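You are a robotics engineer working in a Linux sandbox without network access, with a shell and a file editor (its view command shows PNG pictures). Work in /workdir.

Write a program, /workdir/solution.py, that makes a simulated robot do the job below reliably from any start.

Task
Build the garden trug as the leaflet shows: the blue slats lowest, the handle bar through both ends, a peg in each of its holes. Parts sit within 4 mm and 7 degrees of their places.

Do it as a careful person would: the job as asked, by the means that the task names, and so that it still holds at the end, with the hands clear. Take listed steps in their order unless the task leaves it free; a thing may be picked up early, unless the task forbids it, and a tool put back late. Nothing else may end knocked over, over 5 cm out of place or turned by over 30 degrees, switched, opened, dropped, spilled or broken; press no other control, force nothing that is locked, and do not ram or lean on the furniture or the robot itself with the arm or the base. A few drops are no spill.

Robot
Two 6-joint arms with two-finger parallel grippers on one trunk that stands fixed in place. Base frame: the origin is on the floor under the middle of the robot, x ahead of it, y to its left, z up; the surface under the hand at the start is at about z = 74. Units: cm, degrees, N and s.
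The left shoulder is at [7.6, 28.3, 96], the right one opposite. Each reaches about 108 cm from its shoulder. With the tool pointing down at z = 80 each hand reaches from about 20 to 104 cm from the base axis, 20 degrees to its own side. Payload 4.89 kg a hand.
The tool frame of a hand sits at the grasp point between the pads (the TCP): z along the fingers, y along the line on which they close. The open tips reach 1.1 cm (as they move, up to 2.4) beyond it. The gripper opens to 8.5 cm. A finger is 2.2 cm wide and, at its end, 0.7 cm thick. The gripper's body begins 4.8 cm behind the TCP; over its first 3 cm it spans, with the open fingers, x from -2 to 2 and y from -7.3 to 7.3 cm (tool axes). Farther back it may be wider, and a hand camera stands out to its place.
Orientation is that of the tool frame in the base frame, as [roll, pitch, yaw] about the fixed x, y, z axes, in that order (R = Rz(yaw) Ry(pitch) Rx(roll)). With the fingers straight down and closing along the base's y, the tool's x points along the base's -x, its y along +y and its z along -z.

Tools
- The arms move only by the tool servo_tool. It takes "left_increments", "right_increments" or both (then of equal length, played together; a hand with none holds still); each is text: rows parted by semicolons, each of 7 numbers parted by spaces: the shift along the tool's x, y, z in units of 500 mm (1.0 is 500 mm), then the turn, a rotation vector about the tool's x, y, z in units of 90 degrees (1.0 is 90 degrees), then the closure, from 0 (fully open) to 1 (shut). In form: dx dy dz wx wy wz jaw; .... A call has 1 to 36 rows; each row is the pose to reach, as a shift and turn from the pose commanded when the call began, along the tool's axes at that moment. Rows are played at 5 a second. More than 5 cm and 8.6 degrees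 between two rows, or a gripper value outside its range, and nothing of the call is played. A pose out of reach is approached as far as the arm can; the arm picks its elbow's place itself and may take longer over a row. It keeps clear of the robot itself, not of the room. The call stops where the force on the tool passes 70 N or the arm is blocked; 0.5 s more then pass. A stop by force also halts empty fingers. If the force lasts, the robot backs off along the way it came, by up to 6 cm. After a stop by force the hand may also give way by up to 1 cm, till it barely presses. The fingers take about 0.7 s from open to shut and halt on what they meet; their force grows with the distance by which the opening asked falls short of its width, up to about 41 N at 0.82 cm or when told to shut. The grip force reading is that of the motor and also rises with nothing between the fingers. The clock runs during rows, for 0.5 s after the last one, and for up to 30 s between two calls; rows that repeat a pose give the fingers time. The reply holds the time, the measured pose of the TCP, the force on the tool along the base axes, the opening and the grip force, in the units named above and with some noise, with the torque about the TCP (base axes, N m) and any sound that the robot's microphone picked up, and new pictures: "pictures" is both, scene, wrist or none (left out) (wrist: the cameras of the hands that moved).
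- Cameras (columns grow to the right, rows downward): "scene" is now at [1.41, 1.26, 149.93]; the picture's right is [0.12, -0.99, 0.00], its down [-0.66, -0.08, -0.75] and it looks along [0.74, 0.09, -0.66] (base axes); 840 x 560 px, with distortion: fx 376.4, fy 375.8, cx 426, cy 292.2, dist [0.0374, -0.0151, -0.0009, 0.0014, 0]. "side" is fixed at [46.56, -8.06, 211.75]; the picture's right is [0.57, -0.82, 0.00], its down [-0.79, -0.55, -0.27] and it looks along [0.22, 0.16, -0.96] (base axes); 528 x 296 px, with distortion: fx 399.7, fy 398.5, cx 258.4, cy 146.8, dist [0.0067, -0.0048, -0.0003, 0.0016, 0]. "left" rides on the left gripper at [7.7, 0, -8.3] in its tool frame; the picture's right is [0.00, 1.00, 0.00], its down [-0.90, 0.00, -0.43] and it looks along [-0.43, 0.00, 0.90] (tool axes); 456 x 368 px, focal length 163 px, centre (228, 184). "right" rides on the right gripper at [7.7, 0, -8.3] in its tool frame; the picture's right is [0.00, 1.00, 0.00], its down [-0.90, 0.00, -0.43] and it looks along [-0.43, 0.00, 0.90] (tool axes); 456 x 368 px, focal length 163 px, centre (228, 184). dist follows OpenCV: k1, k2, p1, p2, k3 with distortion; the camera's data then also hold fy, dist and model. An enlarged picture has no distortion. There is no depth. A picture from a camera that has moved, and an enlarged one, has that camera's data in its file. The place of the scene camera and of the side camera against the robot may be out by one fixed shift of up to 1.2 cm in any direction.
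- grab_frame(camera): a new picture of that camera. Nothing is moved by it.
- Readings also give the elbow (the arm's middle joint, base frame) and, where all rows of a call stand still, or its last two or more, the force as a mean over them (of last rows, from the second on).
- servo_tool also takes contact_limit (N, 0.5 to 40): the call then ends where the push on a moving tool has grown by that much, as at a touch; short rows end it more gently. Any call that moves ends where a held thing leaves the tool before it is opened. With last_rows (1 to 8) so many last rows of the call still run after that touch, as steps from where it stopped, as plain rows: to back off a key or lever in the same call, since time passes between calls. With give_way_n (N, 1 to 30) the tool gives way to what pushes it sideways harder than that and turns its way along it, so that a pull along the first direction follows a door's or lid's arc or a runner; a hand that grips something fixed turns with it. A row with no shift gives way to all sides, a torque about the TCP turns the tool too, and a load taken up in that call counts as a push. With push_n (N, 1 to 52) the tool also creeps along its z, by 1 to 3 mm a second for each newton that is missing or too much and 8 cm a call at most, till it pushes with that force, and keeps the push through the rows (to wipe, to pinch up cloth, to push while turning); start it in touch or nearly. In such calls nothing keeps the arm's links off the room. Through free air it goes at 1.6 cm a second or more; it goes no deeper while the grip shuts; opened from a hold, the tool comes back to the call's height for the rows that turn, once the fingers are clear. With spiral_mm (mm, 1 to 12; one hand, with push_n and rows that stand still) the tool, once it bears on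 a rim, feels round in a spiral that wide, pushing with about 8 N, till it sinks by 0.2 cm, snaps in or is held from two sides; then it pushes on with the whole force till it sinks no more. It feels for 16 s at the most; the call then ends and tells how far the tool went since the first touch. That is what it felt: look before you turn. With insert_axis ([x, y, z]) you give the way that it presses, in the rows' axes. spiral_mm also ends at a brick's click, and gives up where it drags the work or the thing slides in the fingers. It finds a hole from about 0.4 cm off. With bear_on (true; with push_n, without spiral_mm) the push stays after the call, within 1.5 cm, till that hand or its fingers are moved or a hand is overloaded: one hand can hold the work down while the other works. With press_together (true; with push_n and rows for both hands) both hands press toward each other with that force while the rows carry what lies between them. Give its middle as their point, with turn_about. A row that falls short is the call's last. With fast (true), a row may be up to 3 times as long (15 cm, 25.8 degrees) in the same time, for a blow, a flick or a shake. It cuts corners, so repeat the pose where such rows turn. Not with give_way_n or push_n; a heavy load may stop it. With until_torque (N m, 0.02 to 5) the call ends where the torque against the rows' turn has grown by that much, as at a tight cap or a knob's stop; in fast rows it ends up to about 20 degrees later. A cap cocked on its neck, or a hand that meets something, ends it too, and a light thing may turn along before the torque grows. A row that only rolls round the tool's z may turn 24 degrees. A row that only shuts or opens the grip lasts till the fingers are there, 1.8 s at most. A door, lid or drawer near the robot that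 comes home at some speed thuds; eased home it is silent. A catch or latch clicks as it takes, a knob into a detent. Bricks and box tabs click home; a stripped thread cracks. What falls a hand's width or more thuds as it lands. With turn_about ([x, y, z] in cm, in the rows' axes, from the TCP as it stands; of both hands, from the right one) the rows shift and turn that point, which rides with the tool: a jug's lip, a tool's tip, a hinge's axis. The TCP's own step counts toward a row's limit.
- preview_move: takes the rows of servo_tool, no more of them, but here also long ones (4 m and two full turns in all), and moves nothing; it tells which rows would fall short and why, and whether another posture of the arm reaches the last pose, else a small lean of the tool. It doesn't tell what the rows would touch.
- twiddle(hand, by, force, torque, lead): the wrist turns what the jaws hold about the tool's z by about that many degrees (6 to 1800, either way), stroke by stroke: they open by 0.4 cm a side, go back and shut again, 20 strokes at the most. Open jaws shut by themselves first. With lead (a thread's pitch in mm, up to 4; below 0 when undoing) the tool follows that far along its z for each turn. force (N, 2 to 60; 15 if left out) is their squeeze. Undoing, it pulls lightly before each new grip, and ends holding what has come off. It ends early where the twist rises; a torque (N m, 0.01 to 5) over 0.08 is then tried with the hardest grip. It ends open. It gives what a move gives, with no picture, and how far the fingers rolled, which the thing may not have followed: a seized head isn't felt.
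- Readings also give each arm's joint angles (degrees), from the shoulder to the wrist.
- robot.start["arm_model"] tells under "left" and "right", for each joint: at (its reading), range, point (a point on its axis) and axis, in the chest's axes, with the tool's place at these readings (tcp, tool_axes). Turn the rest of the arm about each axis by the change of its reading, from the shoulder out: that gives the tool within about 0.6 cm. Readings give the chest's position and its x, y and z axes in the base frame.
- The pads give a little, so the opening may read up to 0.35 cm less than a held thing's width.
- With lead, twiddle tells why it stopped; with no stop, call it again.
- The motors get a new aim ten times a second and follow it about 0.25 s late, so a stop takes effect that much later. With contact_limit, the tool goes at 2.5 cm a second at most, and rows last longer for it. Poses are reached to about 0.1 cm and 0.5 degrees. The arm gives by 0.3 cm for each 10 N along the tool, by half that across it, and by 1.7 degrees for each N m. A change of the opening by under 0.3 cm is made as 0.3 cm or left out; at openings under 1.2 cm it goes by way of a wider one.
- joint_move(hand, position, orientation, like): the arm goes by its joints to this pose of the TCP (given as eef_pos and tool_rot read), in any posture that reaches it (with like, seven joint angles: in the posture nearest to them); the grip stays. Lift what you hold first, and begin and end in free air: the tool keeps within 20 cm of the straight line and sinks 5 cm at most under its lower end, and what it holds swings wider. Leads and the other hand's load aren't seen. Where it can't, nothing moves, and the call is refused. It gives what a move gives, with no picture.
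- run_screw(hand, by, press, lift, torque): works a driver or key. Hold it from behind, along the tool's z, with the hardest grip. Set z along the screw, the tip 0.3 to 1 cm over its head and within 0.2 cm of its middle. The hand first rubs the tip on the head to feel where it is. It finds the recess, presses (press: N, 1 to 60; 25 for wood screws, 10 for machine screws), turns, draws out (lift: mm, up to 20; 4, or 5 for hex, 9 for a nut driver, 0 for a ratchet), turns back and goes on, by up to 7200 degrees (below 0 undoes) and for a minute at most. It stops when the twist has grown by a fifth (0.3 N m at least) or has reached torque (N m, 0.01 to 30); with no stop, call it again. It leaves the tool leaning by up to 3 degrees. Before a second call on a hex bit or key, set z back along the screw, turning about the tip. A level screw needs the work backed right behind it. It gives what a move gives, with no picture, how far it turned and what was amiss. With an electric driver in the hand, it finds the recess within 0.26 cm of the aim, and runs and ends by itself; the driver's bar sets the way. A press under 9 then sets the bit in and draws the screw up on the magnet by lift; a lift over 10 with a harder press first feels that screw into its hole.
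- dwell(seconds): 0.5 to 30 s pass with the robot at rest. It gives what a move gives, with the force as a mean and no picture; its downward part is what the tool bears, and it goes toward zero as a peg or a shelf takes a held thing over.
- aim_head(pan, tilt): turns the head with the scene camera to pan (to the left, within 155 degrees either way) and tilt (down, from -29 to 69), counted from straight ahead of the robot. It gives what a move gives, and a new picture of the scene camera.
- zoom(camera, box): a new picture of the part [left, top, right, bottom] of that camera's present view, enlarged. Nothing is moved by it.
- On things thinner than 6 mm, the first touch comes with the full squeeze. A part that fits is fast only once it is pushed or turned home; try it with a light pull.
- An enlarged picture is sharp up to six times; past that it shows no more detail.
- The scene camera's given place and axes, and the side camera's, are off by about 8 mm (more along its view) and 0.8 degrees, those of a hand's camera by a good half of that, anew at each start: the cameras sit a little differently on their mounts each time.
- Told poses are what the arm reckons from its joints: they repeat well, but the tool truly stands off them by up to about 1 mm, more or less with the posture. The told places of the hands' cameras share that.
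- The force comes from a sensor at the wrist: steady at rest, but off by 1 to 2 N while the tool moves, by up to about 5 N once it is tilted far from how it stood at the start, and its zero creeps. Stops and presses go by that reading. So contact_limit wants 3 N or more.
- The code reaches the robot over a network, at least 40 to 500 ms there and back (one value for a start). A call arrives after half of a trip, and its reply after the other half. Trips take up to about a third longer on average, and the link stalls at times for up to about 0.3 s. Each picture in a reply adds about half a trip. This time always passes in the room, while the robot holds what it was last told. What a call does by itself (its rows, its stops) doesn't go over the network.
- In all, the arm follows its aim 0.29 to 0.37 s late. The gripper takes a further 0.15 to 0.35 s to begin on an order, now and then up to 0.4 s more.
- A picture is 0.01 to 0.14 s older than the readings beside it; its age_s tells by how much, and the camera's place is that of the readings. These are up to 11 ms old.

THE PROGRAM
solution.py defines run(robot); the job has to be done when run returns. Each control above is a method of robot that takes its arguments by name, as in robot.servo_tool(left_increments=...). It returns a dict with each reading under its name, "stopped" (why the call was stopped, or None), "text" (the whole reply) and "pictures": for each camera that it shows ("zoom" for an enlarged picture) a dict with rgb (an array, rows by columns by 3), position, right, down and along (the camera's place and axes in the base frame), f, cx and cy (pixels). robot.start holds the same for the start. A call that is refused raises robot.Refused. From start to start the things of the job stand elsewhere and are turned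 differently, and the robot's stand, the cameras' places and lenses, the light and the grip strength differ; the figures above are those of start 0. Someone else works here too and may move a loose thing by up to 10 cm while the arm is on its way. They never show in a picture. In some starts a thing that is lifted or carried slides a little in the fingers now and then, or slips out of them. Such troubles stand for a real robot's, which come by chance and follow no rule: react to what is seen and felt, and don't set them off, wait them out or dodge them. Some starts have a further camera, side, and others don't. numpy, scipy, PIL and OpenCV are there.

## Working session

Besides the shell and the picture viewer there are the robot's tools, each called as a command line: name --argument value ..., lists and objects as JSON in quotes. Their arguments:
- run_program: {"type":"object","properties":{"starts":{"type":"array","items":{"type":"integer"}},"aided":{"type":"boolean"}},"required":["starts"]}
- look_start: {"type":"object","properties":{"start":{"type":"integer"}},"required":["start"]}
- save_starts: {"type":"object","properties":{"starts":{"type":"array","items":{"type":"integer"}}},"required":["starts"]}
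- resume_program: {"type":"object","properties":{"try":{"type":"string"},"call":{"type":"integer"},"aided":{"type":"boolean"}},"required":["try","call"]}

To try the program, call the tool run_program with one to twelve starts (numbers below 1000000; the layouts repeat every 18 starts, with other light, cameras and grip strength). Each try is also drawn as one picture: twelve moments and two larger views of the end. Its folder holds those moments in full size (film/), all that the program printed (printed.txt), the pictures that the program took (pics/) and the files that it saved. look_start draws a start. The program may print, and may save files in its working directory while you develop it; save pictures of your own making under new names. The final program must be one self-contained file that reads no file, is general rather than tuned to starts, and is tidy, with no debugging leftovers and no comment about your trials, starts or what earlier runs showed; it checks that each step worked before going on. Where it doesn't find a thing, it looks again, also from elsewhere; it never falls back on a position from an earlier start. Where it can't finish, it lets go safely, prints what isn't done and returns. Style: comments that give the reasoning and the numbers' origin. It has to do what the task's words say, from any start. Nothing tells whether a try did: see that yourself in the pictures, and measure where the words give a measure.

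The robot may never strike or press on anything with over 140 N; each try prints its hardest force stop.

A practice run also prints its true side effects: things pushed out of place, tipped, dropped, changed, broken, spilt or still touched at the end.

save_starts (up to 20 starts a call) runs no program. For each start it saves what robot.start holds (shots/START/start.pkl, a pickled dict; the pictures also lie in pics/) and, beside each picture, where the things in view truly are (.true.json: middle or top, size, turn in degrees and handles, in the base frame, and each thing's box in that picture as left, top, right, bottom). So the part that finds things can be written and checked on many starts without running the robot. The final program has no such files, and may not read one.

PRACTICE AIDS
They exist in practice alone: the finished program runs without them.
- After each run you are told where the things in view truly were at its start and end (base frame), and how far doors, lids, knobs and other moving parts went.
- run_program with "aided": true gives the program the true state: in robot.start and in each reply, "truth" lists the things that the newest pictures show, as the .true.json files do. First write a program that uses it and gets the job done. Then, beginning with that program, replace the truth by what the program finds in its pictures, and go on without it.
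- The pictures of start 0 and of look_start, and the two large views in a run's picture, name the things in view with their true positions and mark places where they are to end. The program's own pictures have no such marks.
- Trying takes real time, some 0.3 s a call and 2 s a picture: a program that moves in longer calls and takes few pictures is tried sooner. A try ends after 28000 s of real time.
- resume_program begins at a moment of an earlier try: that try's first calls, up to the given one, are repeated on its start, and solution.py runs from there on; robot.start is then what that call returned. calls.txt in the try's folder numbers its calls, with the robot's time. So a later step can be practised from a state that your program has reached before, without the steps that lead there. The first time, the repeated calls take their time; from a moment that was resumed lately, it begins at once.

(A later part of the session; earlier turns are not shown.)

```bash
cd /workdir; dev/build.sh; cat src/a_geometry.py src/b_body.py
```

```text
"""Build the garden trug: blue slats, plain slats, handle bar, pegs, in the leaflet's order.

The fits are tight (under 1 mm of play) and the frame is loose and light, so it slides away
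before the wrist sensor feels much. The work is therefore guided by sight: wire models of the
parts are fitted to the edges in enlarged pictures. The same fit first calibrates the cameras,
with the frame as the gauge, and later measures each held part against its place, just before
it goes in. Force only guards the last centimetres.

Units are cm, degrees and N. A pose is a 4 x 4 matrix in the base frame.
"""
import functools
import itertools

import cv2
import numpy as np
from scipy.ndimage import gaussian_filter1d, label
from scipy.sparse.csgraph import dijkstra
from scipy.spatial import ConvexHull
from scipy.spatial.transform import Rotation

HANDS = ("left", "right")
UP = np.array([0.0, 0.0, 1.0])


class Trouble(Exception):
    """A step did not work out; the message says what was seen or felt."""

    def __init__(self, message, weight=1):
        super().__init__(message)
        self.weight = weight


# --------------------------------------------------------------------------------------------
# Poses
# --------------------------------------------------------------------------------------------

def pose(axes=np.eye(3), place=(0, 0, 0)):
    T = np.eye(4)
    T[:3, :3], T[:3, 3] = axes, place
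    return T


def shift(x=0.0, y=0.0, z=0.0):
    return pose(place=(x, y, z))


def turn(axis, degrees):
    i, j = {"x": (1, 2), "y": (2, 0), "z": (0, 1)}[axis]
    T = np.eye(4)
    T[i, i] = T[j, j] = np.cos(np.radians(degrees))
    T[j, i] = np.sin(np.radians(degrees))
    T[i, j] = -T[j, i]
    return T


def inv(T):
    return pose(T[:3, :3].T, -T[:3, :3].T @ T[:3, 3])


def rigid(T):
    """The pose rid of the rounding errors that long chains of products blow up."""
    return pose(Rotation.from_matrix(T[:3, :3]).as_matrix(), T[:3, 3])


def put(T, points):
    return np.asarray(points, float) @ T[:3, :3].T + T[:3, 3]


def put_all(poses, points):
    return points @ poses[:, :3, :3].swapaxes(1, 2) + poses[:, None, :3, 3]


def twist(six):
    """The pose of a shift and a rotation vector (degrees)."""
    return pose(Rotation.from_rotvec(six[3:], degrees=True).as_matrix(), six[:3])


def between(A, B):
    """The shift and rotation vector, along A's axes, that lead from A to B."""
    D = inv(A) @ B
    return np.r_[D[:3, 3], Rotation.from_matrix(D[:3, :3]).as_rotvec(degrees=True)]


def apart(A, B):
    """Distance and angle between two poses."""
    six = between(A, B)
    return norm(six[:3]), norm(six[3:])


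def norm(vectors):
    return np.linalg.norm(vectors, axis=-1)


def unit(vectors):
    return vectors / np.maximum(norm(vectors), 1e-9)[..., None]


def dot(a, b):
    return (a * b).sum(-1)


def heading(T):
    return np.degrees(np.arctan2(T[1, 0], T[0, 0]))


def raised(T, height):
    return shift(z=height) @ T


def swing(start, end):
    """The shortest turn that takes one direction to another."""
    axis = np.cross(start, end)
    return twist(np.r_[0, 0, 0, unit(axis) * np.degrees(np.arctan2(norm(axis), start @ end))])


def spanned(x, y):
    """The attitude with this x axis, and its y axis as near to that y as can be."""
    z = unit(np.cross(x, y))
    return pose(np.c_[unit(x), np.cross(z, unit(x)), z])


# --------------------------------------------------------------------------------------------
# Shapes
# --------------------------------------------------------------------------------------------

def box(xs, ys, zs):
    return np.array(list(itertools.product(xs, ys, zs)), float)


def ring(radius, z, x=0.0, count=16):
    angles = np.arange(count) * 2 * np.pi / count
    return np.c_[x + radius * np.cos(angles), radius * np.sin(angles), np.full(count, z)]


class Shape:
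    """A union of convex pieces, each given by its corners, less holes, each given by two rims.

    Points strewn along its edges serve to match it with pictures and to test for collisions.
    `turns` leave the shape as it is; `grain` is the pitch of the grid on which it is sought.
    """

    def __init__(self, pieces, colour=None, holes=(), step=0.4, turns=(), grain=0.8):
        self.pieces, self.colour, self.grain = pieces, colour, grain
        self.turns = [np.eye(4), *turns]
        self.corners = np.vstack(pieces)
        self.middle = (self.corners.min(0) + self.corners.max(0)) / 2
        self.half = self.corners.max(0) - self.middle
        self.radius, self.lengthwise = norm(self.corners - self.middle).max(), self.half.argmax()
        planes, edges = [], []
        for corners in pieces:
            hull = ConvexHull(corners)
            planes.append(np.unique(hull.equations.round(5), axis=0))
            for k, m in itertools.product(range(len(hull.simplices)), range(3)):
                other = hull.neighbors[k, m]
                faces = hull.equations[[k, other], :3]
                if other > k and faces[0] @ faces[1] < 0.9995:
                    edges.append((*corners[np.delete(hull.simplices[k], m)], *faces, 0))
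        for rim, far_rim in (rims[::order] for rims in holes for order in (1, -1)):
            face = unit(rim[0] - far_rim[0])
            edges += [(a, b, face, face, 1) for a, b in zip(rim, np.roll(rim, 1, 0))]
        self.holes = [ConvexHull(np.vstack(rims)).equations for rims in holes]
        self.planes = np.vstack(planes)
        self.firsts = np.cumsum([0] + [len(p) for p in planes[:-1]])
        rows = []
        for a, b, face_a, face_b, is_rim in edges:
            count = max(int(norm(b - a) / step + 0.6), is_rim)
            rows += [(*(a + (b - a) * (k + 0.5) / count), *unit(b - a), *face_a, *face_b, is_rim)
                     for k in range(count)]
        rows = np.array(rows)
        # Where two pieces meet, a face lies against the neighbour and its edges do not show.
        for face, other in ((slice(6, 9), slice(9, 12)), (slice(9, 12), slice(6, 9))):
            n, m = rows[:, face], rows[:, other]
            probe = rows[:, :3] + 0.05 * n - 0.1 * (m - n * dot(m, n)[:, None])
            rows = rows[self.distance(probe) > 0]
        self.points, self.along, self.face_a, self.face_b = np.split(rows[:, :12], 4, axis=1)
        self.is_rim = rows[:, 12] > 0
        # For collisions, one point in each 6 mm cube is enough.
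        probes = np.vstack([self.corners, self.points])
        self.probes = probes[np.unique(np.floor(probes / 0.6), axis=0, return_index=True)[1]]

    def distance(self, points):
        """Signed distance of the points from the surface; a little short near edges."""
        heights = points @ self.planes[:, :3].T + self.planes[:, 3]
        distance = np.maximum.reduceat(heights, self.firsts, axis=1).min(1)
        for hole in self.holes if (distance < 0).any() else ():
            distance = np.maximum(distance, -(points @ hole[:, :3].T + hole[:, 3]).max(1))
        return distance

    def hides(self, points, eye):
        """Whether the line from each point to the eye passes through a piece."""
        near = points @ self.planes[:, :3].T + self.planes[:, 3]
        far = self.planes[:, :3] @ eye + self.planes[:, 3]
        cut = near / np.where(near == far, 1e-9, near - far)
        enter = np.where(near > 0, np.where(far > 0, 2.0, cut), 0.0)
        leave = np.where((near <= 0) & (far > 0), cut, 1.0)
        return (np.maximum.reduceat(enter, self.firsts, axis=1)
                < np.minimum.reduceat(leave, self.firsts, axis=1)).any(1)

    def edges_seen(self, eye, inner=True):
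        """Indices of the edge points that show from the eye: those of the silhouette and, with
        inner, also the outlines within it, the rims and the square creases."""
        sight = unit(eye - self.points)
        a, b = dot(sight, self.face_a), dot(sight, self.face_b)
        shown = a * b < 0
        if inner:
            sharp = self.is_rim | (dot(self.face_a, self.face_b) < 0.3)
            shown |= sharp & (np.minimum(a, b) > 0.15)
        index = np.flatnonzero(shown)
        lifted = self.points[index] + 0.02 * (self.face_a[index] + self.face_b[index])
        if not inner:
            # Nothing of the shape may lie behind the edge either.
            lifted = 2 * (self.points[index] + 0.1 * self.outward(index, eye)) - eye
        return index[~self.hides(lifted, eye)]

    def outward(self, index, eye):
        """The direction away from the shape at these edge points, square to the line of sight."""
        out = unit(np.cross(self.along[index], eye - self.points[index]))
        return out * np.sign(dot(out, self.face_a[index] + self.face_b[index]))[:, None]

    def flanks(self, eye, count=90):
        """Pairs of points just inside and just outside the silhouette, as seen from the eye,
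        with weights by which the short ends of a long shape count for more."""
        index = self.edges_seen(eye, inner=False)
        index = index[::max(1, len(index) // count)]
        points, out = self.points[index], self.outward(index, eye)
        # Colours blur over about 3 mm.
        inner, outer = points - max(0.35, 0.45 * self.grain) * out, points + self.grain * out
        keep = self.hides(2 * inner - eye, eye) & ~self.hides(2 * outer - eye, eye)
        alike = (np.maximum(out[keep] @ out[keep].T, 0) ** 8).sum(1)
        return inner[keep], outer[keep], alike ** -0.5


# The parts' sizes, as measured in close pictures of the hand cameras (to about 0.3 mm).
# Frame: x along its length, y across, z up from its underside.
WALL_IN, WALL_OUT, WALL_TOP = 10.8, 12.0, 18.0
FLOOR, RAIL_TOP, RAILS_APART, GROOVE_Y = 1.2, 8.8, 6.8, 4.7
WINDOW_Z, WINDOW_HALF = 15.0, 1.07
# Slat, bar and peg have their origin in the middle; x is the length of slat and bar.
SLAT_HALF = (10.7, 0.45, 1.9)
BAR_HALF, BAR_SIDE, BORE_X = 15.2, 1.0, 12.95
PEG_HALF, PEG_NECK, HEAD_RADIUS, SHANK_RADIUS = 2.5, 0.3, 0.8, 0.39
RACK_FLOOR, RACK_TOP = 0.6, 1.8
HALF_TURNS = [turn(axis, 180) for axis in "xyz"]


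def frame_shape():
    pieces, windows = [box((-WALL_IN, WALL_IN), (-5.96, 5.96), (0, FLOOR))], []
    square = WINDOW_HALF * np.array([(0, -1, -1), (0, 1, -1), (0, 1, 1), (0, -1, 1)])
    for end in (-1, 1):
        # An end wall is 12 wide up to z = 9.6 and tapers to 5.2; its edges have a 1.5 mm bevel.
        layers = ((WALL_IN, 0.15), (WALL_IN + 0.15, 0), (WALL_OUT - 0.15, 0), (WALL_OUT, 0.15))
        pieces.append(np.array([(end * x, side * y, z) for x, cut in layers for side in (-1, 1)
                                for y, z in ((5.97 - cut, cut), (5.97 - cut, 9.6 - 0.2 * cut),
                                             (2.6 - 0.65 * cut, WALL_TOP - cut))]))
        # Two rails, 1 deep and chamfered at the top, make each groove.
        rails = (RAILS_APART / 2, 4.17), (5.98, 5.23)
        for side, (back, face) in itertools.product((-1, 1), rails):
            section = ((back, FLOOR), (face, FLOOR), (face, RAIL_TOP - 0.2),
                       (face + 0.16 * np.sign(back - face), RAIL_TOP), (back, RAIL_TOP))
            pieces.append(np.array([(end * x, side * y, z) for x in (9.8, WALL_IN)
                                    for y, z in section]))
        windows.append([square + (end * x, 0, WINDOW_Z) for x in (WALL_IN, WALL_OUT)])
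    return Shape(pieces, "wood", windows, turns=[turn("z", 180)], grain=1.2)


def slat_shape(colour, bevel=0.08):
    # The saw marks make the faces look 0.2 mm thinner than they grip.
    half = np.array(SLAT_HALF) - (0, 0.02, 0)
    slabs = [box(*[(-h, h) for h in half - bevel * (1 - axis)]) for axis in np.eye(3)]
    return Shape([np.vstack(slabs)], colour, step=0.25, turns=HALF_TURNS)


def bar_shape():
    # Both tips taper by 2.8 mm over the last 4 mm. The bores' edge lies 1.2 mm down a countersink.
    body = box((0.4 - BAR_HALF, BAR_HALF - 0.4), (-BAR_SIDE, BAR_SIDE), (-BAR_SIDE, BAR_SIDE))
    tips = box((-BAR_HALF, BAR_HALF), (-0.72, 0.72), (-0.72, 0.72))
    bores = [[ring(0.46, side * (BAR_SIDE - 0.01), end * BORE_X, 12) for side in (-1, 1)]
             for end in (-1, 1)]
    return Shape([np.vstack([body, tips])], "wood", bores, step=0.3, turns=HALF_TURNS)


def peg_shape():
    head = np.vstack([ring(0.68, PEG_HALF), ring(HEAD_RADIUS, PEG_HALF - 0.12),
                      ring(HEAD_RADIUS, PEG_NECK + 0.05), ring(0.75, PEG_NECK)])
    shank = np.vstack([ring(SHANK_RADIUS, PEG_NECK), ring(SHANK_RADIUS, 0.25 - PEG_HALF),
                       ring(0.27, -PEG_HALF)])
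    return Shape([head, shank], "red", step=0.15, grain=0.4)


FRAME, BAR, PEG = frame_shape(), bar_shape(), peg_shape()
BLUE_SLAT, PLAIN_SLAT = slat_shape("blue"), slat_shape("wood")
# A fallen slat's dark side is easily taken for its shadow, which falsifies its roll by about 15
# degrees. Without the bevels the model's creases count as edges too, and they settle that.
CREASED = {shape: slat_shape(shape.colour, bevel=0.0) for shape in (BLUE_SLAT, PLAIN_SLAT)}
# Things that are only to be kept clear of: a slat's share of its rack, the block with two peg
# holes, and the leaflet, a 42 x 29.7 sheet that leans back on a stand, its lower edge 5 mm above
# the table (its x runs along that edge, its y to the back).
RACK = Shape([box((-7, 7), (-0.5, 0.5), (0, RACK_FLOOR)), box((-7, 7), (0.5, 1.7), (0, RACK_TOP)),
              box((-7, 7), (-1.7, -0.5), (0, RACK_TOP))], "wood", step=1.0)
BLOCK = Shape([box((-4.6, 4.6), (-1.6, 1.6), (0, 3.4))], "wood", turns=[turn("z", 180)])
SHEET = Shape([put(shift(z=0.5) @ turn("x", -29.4), box((-21, 21), (0, 0.2), (0, 29.7)))], "white",
              step=0.8, grain=2.0)
LEAFLET = Shape([np.vstack([SHEET.corners, box((-21, 21), (0, 20), (0,))])], "white", step=2.0)


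class Thing:
    """Something in the room, with the pose at which it is believed to be."""

    def __init__(self, name, shape, where):
        self.name, self.shape, self.pose = name, shape, where

    @property
    def middle(self):
        return put(self.pose, self.shape.middle)

    @property
    def corners(self):
        return put(self.pose, self.shape.corners)

    def distance(self, points):
        return self.shape.distance(put(inv(self.pose), points))

    def gap(self, other, most):
        """The distance to another thing, if less than most."""
        if norm(self.middle - other.middle) > self.shape.radius + other.shape.radius + most:
            return most
        for a, b in ((self, other), (other, self)):
            probes = put(inv(b.pose) @ a.pose, a.shape.probes)
            probes = probes[(abs(probes - b.shape.middle) < b.shape.half + max(most, 0)).all(1)]
            most = b.shape.distance(probes).min(initial=most)
        return most

    def hides(self, points, eye):
        # Only lines that come within the bounding sphere need the full test.
        hidden = line_distance(self.middle, points, eye) < self.shape.radius
        if hidden.any():
            local = inv(self.pose)
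            hidden[hidden] = self.shape.hides(put(local, points[hidden]), put(local, eye))
        return hidden


def line_distance(points, a, b):
    """Distance of the points from the line segments a-b (either may be one or many)."""
    share = np.clip(dot(points - a, b - a) / np.maximum(dot(b - a, b - a), 1e-9), 0, 1)
    return norm(points - a - share[..., None] * (b - a))


# --------------------------------------------------------------------------------------------
# The robot's body
# --------------------------------------------------------------------------------------------

FULL_OPENING, FINGER_HALF = 8.5, 1.1
# Under this opening the fingers are empty: the thinnest hold, a peg's shank, reads 0.45 at least.
EMPTY = 0.3
# The hand camera's told place in the tool frame: tilted by 25.5 degrees toward the fingers.
MOUNT = shift(7.69, 0, -8.365) @ turn("y", -25.5) @ turn("z", 90)
# Fingers down, camera toward the robot.
DOWN = turn("y", 180)


def fingertip(opening):
    """How far the tips reach beyond the TCP: 1.1 open and 2.4 shut, on the links' arc."""
    return 2.4 - 1.3 * (opening / FULL_OPENING) ** 2


class Gripper:
    """Boxes round the gripper at one opening, from the task's figures and from pictures."""
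    made = {}

    @classmethod
    def at(cls, opening):
        opening = round(opening * 4) / 4
        if opening not in cls.made:
            cls.made[opening] = cls(opening)
        return cls.made[opening]

    def __init__(self, opening):
        tip, pad = fingertip(opening), opening / 2
        pieces = []
        for side in (-1, 1):
            def slab(half_width, inner, outer, z):
                return box((-half_width, half_width), (side * inner, side * outer), (z,))
            pieces.append(np.vstack([slab(1.1, pad, pad + 0.75, tip),
                                     slab(1.1, pad, pad + 1.4, tip - 1.8),
                                     slab(1.1, pad, pad + 1.6, tip - 3.8)]))
            pieces.append(np.vstack([slab(1.4, pad + 0.3, pad + 2.0, tip - 3.8),
                                     slab(1.9, pad + 0.3, pad + 3.2, tip - 5.2),
                                     slab(2.0, 0.0, max(6.5, pad + 3.1), -6.5),
                                     slab(2.0, 0.0, 7.0, -10.0)]))
        pieces.append(np.vstack([box((-2, 2), (-3, 3), (-5.5,)), ring(3.9, -8.5, count=8),
                                 ring(4.2, -15.0, count=8)]))
        pieces.append(box((-6.2, -3.0), (-1.8, 1.8), (-14.5, -8.5)))
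        self.shape = Shape(pieces, step=0.7)
        housing = put(MOUNT, box((-1.5, 1.5), (-1.5, 1.5), (-2.9, 0.1)))
        bracket = np.vstack([put(MOUNT, box((-0.8, 0.8), (0,), (-2.4, -1.0))),
                             box((3.0,), (-0.8, 0.8), (-14.0, -12.0))])
        self.camera = Shape([housing, bracket], step=0.7)

    def solids(self, T):
        return [Thing("gripper", self.shape, T), Thing("camera", self.camera, T)]


class Linkage:
    """Where an arm's joints are for a pose of its tool, in the posture that it starts in."""

    def __init__(self, start, hand):
        model = start["arm_model"][hand]
        chest = pose(np.array(start["chest axes"]).T, start["chest position"])
        joints = put(chest, model["point"])
        sideways = chest[:3, :3] @ model["axis"][1]
        self.base = joints[0]
        self.offsets = (joints - self.base) @ sideways
        flat = joints - self.offsets[:, None] * sideways
        self.upper, self.fore = norm(flat[3] - flat[1]), norm(flat[4] - flat[3])
        tcp, along = put(chest, model["tcp"]), chest[:3, :3] @ model["tool_axes"][2]
        self.tool = (tcp - joints[5]) @ along
        self.wrist = norm(tcp - self.tool * along - joints[5])

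    def solve(self, T):
        """(spare reach, last joint's angle, links as capsules), or None out of reach."""
        along = T[:3, 2]
        hub = T[:3, 3] - self.tool * along
        dx, dy = (hub - self.base)[:2]
        if np.hypot(dx, dy) < 25:
            return None
        pan = np.arctan2(dy, dx) - np.arcsin(self.offsets[5] / np.hypot(dx, dy))
        out = np.array([np.cos(pan), np.sin(pan), 0])
        sideways = np.array([-out[1], out[0], 0])
        forward = np.array([along[2] * -out[0], along[2] * -out[1], along @ out])
        # A tool within 17 degrees of the sideways axis locks the wrist.
        if norm(forward) < 0.3:
            return None
        forward = unit(forward)
        knuckle = hub - self.wrist * forward
        span = knuckle - self.offsets[5] * sideways - self.base
        length = norm(span)
        spare = self.upper + self.fore - length
        if spare <= 0 or length < 25:
            return None
        share = (self.upper ** 2 - self.fore ** 2 + length ** 2) / (2 * length)
        rise = (span @ out * UP - span[2] * out) / length
        elbow = self.base + share * span / length + np.sqrt(self.upper ** 2 - share ** 2) * rise
        end = self.base + span
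        inward = np.sign(self.offsets[5]) * sideways
        links = [(self.base + 13.8 * inward, elbow + 13.8 * inward, 6.5),
                 (elbow - 2 * inward, elbow + 15 * inward, 6.5), (elbow, end, 5.0),
                 (end - 2 * inward, knuckle, 4.6), (knuckle - 3 * forward, hub, 4.6),
                 (hub - 3 * along, hub + 10 * along, 4.4)]
        roll = np.degrees(np.arctan2(T[:3, 1] @ forward, -T[:3, 0] @ forward))
        return spare, roll, links

    def spare(self, T):
        """By how much the arm could reach farther; negative if it cannot take that pose."""
        solution = self.solve(T)
        # The last joint ends at 175 degrees.
        return solution[0] if solution and abs(solution[1]) < 165 else -1.0

    def twisting(self, T):
        """How far the last joint is from the middle of its range: about 1 at its end."""
        return abs(self.solve(T)[1]) / 150

    def glide(self, A, B, length, angle):
        """Poses after A up to B, no farther apart than length and angle. Place, lean and spin
        change evenly; the spin goes the way round that does not cross the last joint's end."""
        ends = []
        for T in (A, B):
            lean = between(np.eye(4), swing(-UP, T[:3, 2]))[3:]
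            spin = heading(twist(np.r_[0, 0, 0, -lean]) @ T @ DOWN)
            # The spin is roughly the arm's own heading less the last joint's angle.
            pan = np.degrees(np.arctan2(*(T[:3, 3] - self.base)[1::-1]))
            rough = pan - (self.solve(T) or (0, 0))[1]
            ends.append(np.r_[T[:3, 3], lean, rough + (spin - rough + 180) % 360 - 180])
        change = ends[1] - ends[0]
        count = int(max(norm(change[:3]) / length, np.hypot(*change[3:5]) / angle,
                        1.3 * norm(change[3:]) / angle)) + 1
        stages = [ends[0] + change * k / count for k in range(1, count + 1)]
        return [twist(stage[:6]) @ turn("z", stage[6]) @ DOWN for stage in stages]


class Stance:
    """An arm with its tool at one pose: solids for hand and load, and balls along its links."""

    def __init__(self, linkage, T, opening, load=None, grip=None):
        self.hand, solution = Gripper.at(opening).solids(T), linkage.solve(T)
        self.load = [Thing("load", load.shape, T @ grip)] if load else []
        self.links = solution[2] if solution else []
        self.balls = np.vstack([np.zeros((0, 4))] + [
            np.linspace((*a, radius), (*b, radius), int(norm(b - a) / 3) + 2)
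            for a, b, radius in self.links])

    def links_gap(self, thing, most):
        near = self.balls[norm(self.balls[:, :3] - thing.middle) < thing.shape.radius + 7 + most]
        return (thing.distance(near[:, :3]) - near[:, 3]).min(initial=most)

    def gap(self, other, most):
        """The distance to the other arm, if less than most."""
        spans = norm(self.balls[:, None, :3] - other.balls[:, :3])
        most = (spans - self.balls[:, 3:] - other.balls[:, 3]).min(initial=most)
        for a, b in ((self, other), (other, self)):
            for solid in a.hand + a.load:
                most = b.links_gap(solid, most)
        for a, b in itertools.product(self.hand + self.load, other.hand + other.load):
            most = a.gap(b, most)
        return most
```

```bash
cd /workdir; cat src/c_vision.py
```

```text
# --------------------------------------------------------------------------------------------
# Seeing
# --------------------------------------------------------------------------------------------

# The stretch of table that the arms can work on: x from, x to, y from, y to.
AREA = (42.0, 125.0, -50.0, 72.0)
# How far a pose may be off, as shifts and turns: for a thing that stands square on the table,
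# and for one that may lie any way.
RESTING = (2.0, 2.0, 0.04, 0.05, 0.05, 10.0)
FREE = (1.0, 1.0, 1.0, 10.0, 10.0, 10.0)


class Camera:
    """What is learnt about a camera: how it sits on its mount, and how it renders the table."""

    def __init__(self, name):
        self.name, self.error, self.tint = name, np.eye(4), None


class Shot:
    """A camera at one place, with the parts of the robot that may stand in its way."""

    def __init__(self, camera, told, stances, own=()):
        self.camera, self.told = camera, told
        self.solids = [*own, *(solid for stance in stances for solid in stance.hand)]
        # The caps of the joints stand out of the links' model by up to 1.5 cm.
        self.links = [(a, b, radius + 1.5) for stance in stances for a, b, radius in stance.links]
        self.error = np.eye(4)

    @property
    def pose(self):
        return self.told @ self.camera.error @ self.error

    def hides(self, points, things=()):
        eye, hidden = self.pose[:3, 3], np.zeros(len(points), bool)
        for thing in (*self.solids, *things):
            hidden |= thing.hides(points, eye)
        for a, b, radius in self.links:
            beads = np.linspace(a, b, int(norm(b - a) / 3) + 2)
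            hidden |= line_distance(beads[:, None], points, eye).min(0) < radius
        return hidden


class View:
    """One picture, free of distortion."""

    def __init__(self, shot, picture):
        self.shot, self.picture = shot, picture
        # The told centre counts from a pixel's corner, array indices from its middle.
        self.f, self.centre = picture["f"], np.array([picture["cx"], picture["cy"]]) - 0.5
        self.size = np.array(picture["rgb"].shape[1::-1])
        self.masks = None

    def rgb(self):
        return self.picture["rgb"].astype(np.float32)

    def project(self, points):
        local = put(inv(self.shot.pose), points)
        depth = local[..., 2]
        return self.centre + self.f * local[..., :2] / np.maximum(depth, 0.5)[..., None], depth

    def contains(self, pixels, depth, border=5):
        return (depth > 2) & ((pixels > border) & (pixels < self.size - 1 - border)).all(-1)

    def shows(self, points, things=()):
        return self.contains(*self.project(points)) & ~self.shot.hides(points, things)

    def on_plane(self, pixels, height):
        """Where the rays through the pixels meet a level plane (nan if they do not)."""
        T = self.shot.pose
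        rays = np.c_[(pixels - self.centre) / self.f, np.ones(len(pixels))] @ T[:3, :3].T
        return T[:3, 3] + rays * ((height - T[2, 3]) / np.where(rays[:, 2] < -0.05, rays[:, 2],
                                                                np.nan))[:, None]

    def chroma(self):
        """Log ratios of red and of blue to green, which shading leaves alone, and the green."""
        red, green, blue = np.moveaxis(cv2.GaussianBlur(self.rgb, (0, 0), 0.8) + 3, 2, 0)
        return np.log(red / green), np.log(blue / green), green

    def learn_tint(self, table):
        """Take the commonest colour of the work area as the table's."""
        pixels = np.mgrid[0:self.size[0]:4, 0:self.size[1]:4].reshape(2, -1).T
        points = self.on_plane(pixels, table)
        keep = in_area(points, 10)
        pixels = pixels[keep][~self.shot.hides(points[keep])]
        values = np.stack(self.chroma(), -1)[pixels[:, 1], pixels[:, 0]]
        # The green paint is less red than anything else that covers much of the picture.
        values = values[(values[:, 0] < np.percentile(values[:, 0], 65)) & (values[:, 2] > 40)]
        tint = np.median(values, axis=0)
        for _ in range(3):
            tint = np.median(values[norm(values[:, :2] - tint[:2]) < 0.1], axis=0)
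        self.shot.camera.tint = tint

    def mask(self, colour):
        """Which pixels have that colour. Colours count from the table's: that takes out the
        camera's cast. The limits lie midway between the clusters that the materials form."""
        if self.masks is None:
            red, blue, light = self.chroma()
            tint = self.shot.camera.tint
            red, blue = red - tint[0], blue - tint[1]
            table = np.hypot(red, blue) < 0.07
            light = light / (np.median(light[table]) if table.mean() > 0.1 else tint[2])
            masks = {"table": table & (light > 0.4), "red": red >= 0.6,
                     "wood": (red > 0.14) & (red < 0.6) & (red - blue > 0.12) & (light > 0.2),
                     "blue": (blue - red > 0.16) & (blue > 0.13) & (light > 0.25),
                     "white": (abs(red - blue) < 0.13) & (red + blue > 0.13) & (light > 1.05),
                     "glare": (red > 0.08) & (red < 0.6) & (light > 1.2)}
            masks["parts"] = masks["wood"] | masks["blue"] | masks["red"]
            self.masks = {name: m.astype(np.float32) for name, m in masks.items()}
            # The leaflet's drawings and whatever stands before it leave gaps in its white.
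            for patch in cv2.findContours(masks["white"].astype(np.uint8), cv2.RETR_EXTERNAL,
                                          cv2.CHAIN_APPROX_SIMPLE)[0]:
                cv2.fillConvexPoly(self.masks["white"], cv2.convexHull(patch), 1.0)
        return self.masks[colour]

    def table_top(self, height):
        """The table as a slab: the hull of the largest patch of its colour."""
        paint = cv2.morphologyEx(self.mask("table"), cv2.MORPH_OPEN, np.ones((3, 3)))
        paint = cv2.morphologyEx(paint, cv2.MORPH_CLOSE, np.ones((7, 7))).astype(np.uint8)
        patch = max(cv2.findContours(paint, cv2.RETR_EXTERNAL, cv2.CHAIN_APPROX_SIMPLE)[0],
                    key=cv2.contourArea)
        corners = self.on_plane(cv2.approxPolyDP(cv2.convexHull(patch), 4, True)[:, 0], height)
        corners[:, 2] = 0
        return Thing("table", Shape([np.vstack([corners, corners - 3 * UP])], step=10),
                     shift(z=height))

    def cover(self, things, robot=False):
        """Which pixels the things, and if asked the robot, take up."""
        image = np.zeros(self.size[::-1], np.uint8)
        blobs = [put(thing.pose, piece) for thing in (*things, *(self.shot.solids if robot else ()))
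                 for piece in thing.shape.pieces]
        ball = unit(box((-1, 0, 1), (-1, 0, 1), (-1, 0, 1)))
        for a, b, radius in self.shot.links if robot else ():
            beads = np.linspace(a, b, 5)
            blobs += [np.vstack([p + radius * ball, q + radius * ball])
                      for p, q in zip(beads, beads[1:])]
        for blob in blobs:
            depth = self.project(blob)[1] - 1
            if (ahead := depth > 0).any():
                # What reaches behind the camera is cut off 1 cm before it.
                share = (depth[ahead, None] / (depth[ahead, None] - depth[~ahead]))[..., None]
                cuts = blob[ahead, None] * (1 - share) + blob[~ahead] * share
                pixels = self.project(np.vstack([blob[ahead], *cuts]))[0]
                cv2.fillConvexPoly(image, cv2.convexHull(pixels.astype(np.int32)), 1)
        return cv2.dilate(image, np.ones((3, 3))) > 0

    def evidence(self, colour, known, table):
        """1 where the colour shows unexplained, -1 where it does not, and 0 where that tells
        nothing: something known may be in the way, or wall and floor are the background."""
        # The leaflet stands behind everything else.
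        image = np.where(self.cover([t for t in known if t.shape is not LEAFLET]), 0.0, -1.0)
        same = self.cover([thing for thing in known if colour in (thing.shape.colour, "parts")])
        image[(self.mask(colour) > 0) & ~same] = 1.0
        if colour == "wood":
            # In full light, bare wood pales till it is as white as the leaflet.
            image[(self.mask("glare") > 0) & ~self.cover(known)] = 1.0
        image[self.cover((), robot=True) & ((image < 0) | (colour == "blue"))] = 0.0
        if colour != "white":
            image[(image > 0) & ~self.cover([table])] = 0.0
        return soft(image)

    def read(self, image, points):
        """The values of a softened image at the points; 0 outside the picture."""
        pixels = np.clip(self.project(points)[0] + 1.5, 0, self.size + 1).astype(int)
        return image[pixels[..., 1], pixels[..., 0]]


def soft(image):
    """The image blurred by a pixel, within a border of zeros."""
    return np.pad(cv2.GaussianBlur(image.astype(np.float32), (0, 0), 1.0), 1)


def in_area(points, margin=0.0):
    return ((points[..., 0] > AREA[0] + margin) & (points[..., 0] < AREA[1] - margin)
            & (points[..., 1] > AREA[2] + margin) & (points[..., 1] < AREA[3] - margin))


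class Search:
    """Finds a shape by its colour: inside its outline the colour shows, just outside it not."""

    def __init__(self, shape, views, known, table, above=-10.0):
        self.shape, self.views, self.known, self.table = shape, views, known, table
        self.evidence = [view.evidence(shape.colour, known, table) for view in views]
        # What is less than `above` over the table is left out: a rack may hide it.
        self.lowest = table.pose[2, 3] + above

    def scores(self, poses):
        """From -1 to 1 for each of the poses, which have to be near one another."""
        total, weight = np.zeros(len(poses)), 1e-9
        centre = poses[len(poses) // 2]
        for view, evidence in zip(self.views, self.evidence):
            *flanks, weights = self.shape.flanks(put(inv(centre), view.shot.pose[:3, 3]))
            weights = weights * (put(centre, flanks[0])[:, 2] > self.lowest)
            if not weights.any():
                continue
            weights /= weights.sum()
            inner, outer = (view.read(evidence, put_all(poses, flank)) for flank in flanks)
            total += np.minimum(inner, (inner - outer) / 2) @ weights
            weight += max(view.contains(*view.project(put(centre, flanks[0]))) @ weights, 0.25)
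        return total / weight

    def on_floor(self, frame):
        """The few poses of a slat on the trug's floor whose edges show best. This goes by the
        brightness alone, as a plain slat has the floor's colour."""
        steps, found = [], []
        for view in self.views:
            light = np.log(cv2.GaussianBlur(view.rgb[..., 1], (0, 0), 1.5) + 10)
            # A change of 4 % a pixel counts as a full edge; the wood's grain has less.
            steps.append(soft(np.minimum(np.hypot(*np.gradient(light)) / 0.04, 1)))
        for roll in range(-60, 91, 15):
            # It stands or lies anywhere between the inner rails, or else it leans against them.
            _, wide, high = put(turn("x", roll), self.shape.corners).max(0)
            play = RAILS_APART / 2 - wide
            for y in [-np.sign(roll) * play] if roll % 90 else np.linspace(-play, play, 21):
                most = int(np.degrees((play - abs(y)) / SLAT_HALF[0]))
                poses = np.array([frame.pose @ shift(0, y, FLOOR + high) @ turn("z", yaw)
                                  @ turn("x", roll) for yaw in range(-most, most + 1)])
                seen = []
                for view, image in zip(self.views, steps):
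                    index = self.shape.edges_seen(put(inv(poses[most]), view.shot.pose[:3, 3]))
                    points = self.shape.points[index[::5]]
                    points = points[view.shows(put(poses[most], 1.02 * points), self.known)]
                    seen.append(view.read(image, put_all(poses, points)))
                scores = np.hstack(seen).sum(1) / (np.hstack(seen).shape[1] + 20)
                found.append((scores.max(), poses[scores.argmax()]))
        return [T for _, T in sorted(found, key=lambda entry: -entry[0])[:6]]

    def lack(self, T):
        """The share of the shape's outline at which nothing hides it, and yet what lies behind it
        shows: the table, or a known thing of another colour."""
        missing, shown, whole = 0.0, 0.0, 1e-9
        for view in self.views:
            inner, _, weights = self.shape.flanks(put(inv(T), view.shot.pose[:3, 3]))
            points, colour = put(T, inner), view.mask(self.shape.colour)
            behind = np.maximum(view.mask("table"), view.mask("parts") * view.cover(self.known))
            whole += weights.sum()
            # A point counts only if it would also show with the poses 2.5 mm off.
            for nudge in 0.25 * np.vstack([np.eye(3), -np.eye(3)]):
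                weights = weights * view.shows(points + nudge, self.known)
            missing += weights @ (view.read(soft(behind > colour), points) > 0.7)
            shown += weights.sum()
        return missing / max(shown, whole / 10)

    def clouds(self, spot, half=24.0, pitch=0.4):
        """The clouds of points round the spot that could belong to the shape, the largest
        first: its colour shows there from at least two places, and is missing from hardly any."""
        grid = np.mgrid[-half:half:pitch, -half:half:pitch, pitch / 2:WALL_TOP + 4:pitch]
        points = grid.reshape(3, -1).T + (*spot[:2], self.table.pose[2, 3])
        votes, leaflets = np.zeros(len(points)), [t for t in self.known if t.shape is LEAFLET]
        for view, evidence in zip(self.views, self.evidence):
            # The leaflet's drawings have the colours of the parts.
            seen = view.read(np.minimum(evidence, 1 - soft(view.cover(leaflets))), points)
            votes += (seen > 0.3) - 3.0 * (seen < -0.3)
        solid = votes >= 2
        for thing in self.known:
            solid[solid] = thing.distance(points[solid]) > (1.5 if thing in leaflets else 0)
        labels = label(solid.reshape(grid.shape[1:]), np.ones((3, 3, 3)))[0].ravel()
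        sizes = np.bincount(labels[solid], votes[solid], 1)
        clouds = [points[labels == k] for k in np.argsort(-sizes)[:3] if sizes[k] > 30]
        # Where a part lies across a thing of its own colour, only its two ends stand out.
        return clouds + [np.vstack(pair) for pair in itertools.combinations(clouds, 2)
                         if norm(np.ptp(np.vstack(pair), axis=0)) < 2.3 * self.shape.radius]

    def poses_in(self, cloud):
        """(score, pose) for the shape laid along a cloud of points, the best first."""
        middle = cloud.mean(0)
        axis = np.linalg.eigh(np.cov(cloud.T))[1][:, 2]
        if self.shape is PEG:
            level = [(np.cos(angle), np.sin(angle), 0) for angle in np.arange(8) * np.pi / 4]
            starts = [shift(*middle) @ swing(UP, np.array(head)) @ shift(z=-0.8)
                      for head in (axis, -axis, UP, (1e-3, 0, -1), *level)]
            spread = (0.4, 0.4, 0.5, 12, 12, 0)
        else:
            # If a stretch of it is hidden, either end of the cloud may be an end of the part.
            low, high = np.percentile((cloud - middle) @ axis, (1, 99))
            slides = {round(low + self.shape.half[0]), round(high - self.shape.half[0])}
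            along = shift(*middle) @ spanned(axis, np.cross(UP, axis) + 1e-6)
            starts = [along @ shift(slide) @ turn("x", roll)
                      for slide in slides for roll in range(0, 180, 30)]
            spread = (1.2, 0.5, 0.5, 10, 3, 3)
        return sorted((self.climb(start, spread, start) for start in starts),
                      key=lambda entry: -entry[0])

    def climb(self, start, spread, handle=None, rounds=6, count=160):
        """The best (score, pose) near start, by shrinking clouds of trials. The spread counts
        about the handle: if none is given, about the shape's middle along the base axes."""
        if handle is None:
            handle = shift(*put(start, self.shape.middle))
        random, spread = np.random.default_rng(0), np.array(spread, float)

        def poses(sixes):
            moves = np.tile(np.eye(4), (len(sixes), 1, 1))
            moves[:, :3, :3] = Rotation.from_rotvec(sixes[:, 3:], degrees=True).as_matrix()
            moves[:, :3, 3] = sixes[:, :3]
            return handle @ moves @ inv(handle) @ start

        best = np.zeros(6)
        for _ in range(rounds):
            trials = best + random.normal(size=(count, 6)) * spread
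            trials[count // 2] = best
            elite = trials[np.argsort(-self.scores(poses(trials)))[:max(6, count // 40)]]
            options = np.array([elite.mean(0), elite[0]])
            best = options[np.argmax(self.scores(poses(options)) + (0.02, 0))]
            spread = 0.35 * spread + 0.55 * elite.std(0)
        return self.scores(poses(best[None]))[0], poses(best[None])[0]

    def sweep(self, height, headings, area=AREA, keep=4):
        """The best few (score, pose) for the shape upright, with its origin at that height over
        the table, anywhere in the area."""
        pitch = self.shape.grain
        grid = np.mgrid[area[0]:area[1]:pitch, area[2]:area[3]:pitch].reshape(2, -1).T
        grid = np.c_[grid, np.zeros(len(grid))]
        grid = grid[self.table.distance(grid + self.table.middle * UP) < -1]
        # The middle of the shape's first piece has to show its colour somewhere.
        rest, key = raised(self.table.pose, height), self.shape.pieces[0].mean(0)
        key[2] = max(key[2], self.lowest + 0.8 - rest[2, 3])
        grid[:, 2] = put(rest, key)[2]
        seen = np.array([view.read(evidence, grid)
                         for view, evidence in zip(self.views, self.evidence)])
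        seeds = grid[(seen.max(0) > 0.3) & (seen.mean(0) > -0.2)]
        for leaflet in (thing for thing in self.known if thing.shape is LEAFLET):
            seeds = seeds[~leaflet.hides(seeds, self.views[0].shot.pose[:3, 3])]
        cells, found = np.floor(seeds[:, 0] / 25) * 100 + np.floor(seeds[:, 1] / 20), []
        for cell, yaw in itertools.product(np.unique(cells), headings):
            turned = turn("z", yaw) @ rest
            poses = np.tile(turned, (np.sum(cells == cell), 1, 1))
            poses[:, :2, 3] += (seeds[cells == cell] - put(turned, key))[:, :2]
            scores = self.scores(poses)
            found.append((scores.max(), poses[scores.argmax()]))
        found.sort(key=lambda entry: -entry[0])
        picks = []
        for _, T in found:
            if len(picks) < keep and all(differ(self.shape, T, P) > 3 * pitch for P in picks):
                picks.append(T)
        turning = np.degrees(0.6 * pitch / self.shape.radius)
        climbed = [self.climb(T, (pitch, pitch, 0, 0, 0, turning), None, 4, 80) for T in picks]
        return sorted(climbed, key=lambda entry: -entry[0])


def nearest_twin(shape, T, target):
    """Of the poses that look the same as T, the one that is turned least from the target."""
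    if shape is PEG:
        across = put(inv(T), T[:3, 3] + target[:3, 0])
        return T @ turn("z", np.degrees(np.arctan2(across[1], across[0])))
    return max((T @ twin for twin in shape.turns), key=lambda P: np.sum(P[:3, :3] * target[:3, :3]))


def differ(shape, A, B):
    """How far any corner of the shape lies apart between two poses."""
    return norm(put(nearest_twin(shape, A, B), shape.corners) - put(B, shape.corners)).max()


def find_edges(view, thing, others, reach):
    """Look across each visible edge of the thing, within reach (cm), for a step in colour.

    Returns how many edge points show and, for those with a step: the point in the thing's
    frame, the step's pixel, the edge's normal in the picture and the scatter to expect.
    """
    shape, eye = thing.shape, put(inv(thing.pose), view.shot.pose[:3, 3])
    # Inner edges lie close together and look alike: they are only of use in the fine stages.
    index = shape.edges_seen(eye, inner=reach < 0.25)
    outward = shape.face_a[index] + shape.face_b[index]
    shown = view.shows(put(thing.pose, shape.points[index] + 0.03 * outward), others)
    index, outward = index[shown], outward[shown]
    points = shape.points[index]
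    pixels, depth = view.project(put(thing.pose, points))
    along = view.project(put(thing.pose, points + 0.01 * shape.along[index]))[0] - pixels
    # An edge seen end on has no direction in the picture.
    keep = norm(along) > 0.003 * view.f / depth
    index, outward, points, pixels, depth, along = (
        a[keep] for a in (index, outward, points, pixels, depth, unit(along)))
    if len(index) < 3:
        return 0, None
    normal = np.c_[-along[:, 1], along[:, 0]]
    pointing = dot(view.project(put(thing.pose, points + 0.01 * outward))[0] - pixels, normal)
    normal[pointing < 0] *= -1
    scale = view.f / depth
    radius = np.clip(reach * scale, 1.6, 40)[:, None]
    offsets = np.arange(-2 * int(radius.max()) - 8, 2 * int(radius.max()) + 9) / 2

    def profile(image, sideways=0):
        spots = (pixels + sideways * along)[:, None] + normal[:, None] * offsets[:, None]
        return cv2.remap(image, spots.astype(np.float32), None, cv2.INTER_LINEAR,
                         borderMode=cv2.BORDER_REPLICATE)

    colours = np.mean([profile(view.rgb, sideways) for sideways in (-2, -1, 0, 1, 2)], axis=0)
    slope = 2 * norm(gaussian_filter1d(colours, 1.6, axis=1, order=1))
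    peak = (slope >= np.roll(slope, 1, 1)) & (slope > np.roll(slope, -1, 1)) & (slope > 4)
    # On an outline, favour the step at which the thing's own colour ends.
    own = profile(view.mask(shape.colour))
    ending = np.roll(own, 4, 1) - np.roll(own, -4, 1)
    sight = eye - points
    outline = dot(sight, shape.face_a[index]) * dot(sight, shape.face_b[index]) < 0
    merit = (np.sqrt(slope) * peak * (abs(offsets) <= radius) * np.exp(-(offsets / radius) ** 2)
             * np.where(outline[:, None], 2.5 ** ending, 1))
    rows = np.flatnonzero(merit.max(1) > 0)
    best = merit.argmax(1)[rows]
    a, b, c = (slope[rows, best + k] for k in (-1, 0, 1))
    found = offsets[best] + 0.25 * (a - c) / np.minimum(a - 2 * b + c, -1e-6)
    # Half a pixel of noise, and 0.25 mm by which the sawn edges stray from the model.
    return len(index), (points[rows], pixels[rows] + normal[rows] * found[:, None], normal[rows],
                        np.hypot(0.5, 0.025 * scale[rows]))


class Unknown:
    """A pose that a fit may change: an attribute of its owner, with a doubt about each of its
    six freedoms. These are taken about the handle, a frame that rides with the pose."""

    def __init__(self, owner, attribute, doubt, handle=None, expected=None):
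        self.owner, self.attribute, self.doubt = owner, attribute, np.array(doubt, float)
        self.handle = np.eye(4) if handle is None else inv(self.value) @ handle
        self.expected = (self.value if expected is None else expected) @ self.handle

    @property
    def value(self):
        return getattr(self.owner, self.attribute)

    def offset(self):
        return between(self.expected, self.value @ self.handle)

    def change(self, six):
        moved = self.value @ self.handle @ twist(six) @ inv(self.handle)
        setattr(self.owner, self.attribute, rigid(moved))


def loose(thing, doubt=RESTING, handle=None):
    """The thing's pose as an unknown; without a handle, about its middle along the base axes."""
    return Unknown(thing, "pose", doubt, shift(*thing.middle) if handle is None else handle)


def fit(views, things, unknowns, others, reaches=(0.5, 0.3, 0.18, 0.1)):
    """Change the unknowns (poses of things, errors of cameras and shots) until the things'
    edges lie on those in the views: robust Gauss-Newton steps, with a shrinking search.

    Returns for each thing the share of its visible edge points that found their edge.
    """
    slots = {id(u.owner): (u, slice(6 * k, 6 * k + 6)) for k, u in enumerate(unknowns)}
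    prior = np.concatenate([u.doubt for u in unknowns]) ** -2
    for reach in reaches:
        shown, matches = {thing: 0 for thing in things}, []
        for view, thing in itertools.product(views, things):
            rest = [other for other in dict.fromkeys((*things, *others)) if other is not thing]
            count, match = find_edges(view, thing, rest, reach)
            shown[thing] += count
            if match:
                matches.append((view, thing, *match))
        for _ in range(3):
            curvature = np.diag(prior)
            gradient = prior * np.concatenate([u.offset() for u in unknowns])
            hits = {thing: 0 for thing in things}
            for view, thing, points, pixels, normal, scatter in matches:
                world, T = put(thing.pose, points), view.shot.pose
                seen, depth = view.project(world)
                error = dot(seen - pixels, normal) / scatter
                hits[thing] += np.sum(abs(error) < 2)
                # How the error grows as a point moves, in base axes.
                pull = (np.c_[view.f * normal, -dot(seen - view.centre, normal)] @ T[:3, :3].T
                        / (depth * scatter)[:, None])
                jacobian = np.zeros((len(error), len(prior)))
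                for owner, frame, sign in ((thing, thing.pose, 1), (view.shot, T, -1),
                                           (view.shot.camera, T @ inv(view.shot.error), -1)):
                    if id(owner) in slots:
                        unknown, slot = slots[id(owner)]
                        H = frame @ unknown.handle
                        local = pull @ H[:3, :3]
                        jacobian[:, slot] = sign * np.c_[
                            local, np.radians(np.cross(put(inv(H), world), local))]
                # Neighbours on an edge err together: about six count as one measurement.
                weight = 1 / (1 + (error / max(1.0, 10 * reach)) ** 2) / 6
                curvature += jacobian.T @ (jacobian * weight[:, None])
                gradient += jacobian.T @ (weight * error)
            step = -np.linalg.solve(curvature, gradient)
            for unknown, slot in slots.values():
                unknown.change(step[slot])
    return {thing: hits[thing] / max(shown[thing], 10) for thing in things}
```

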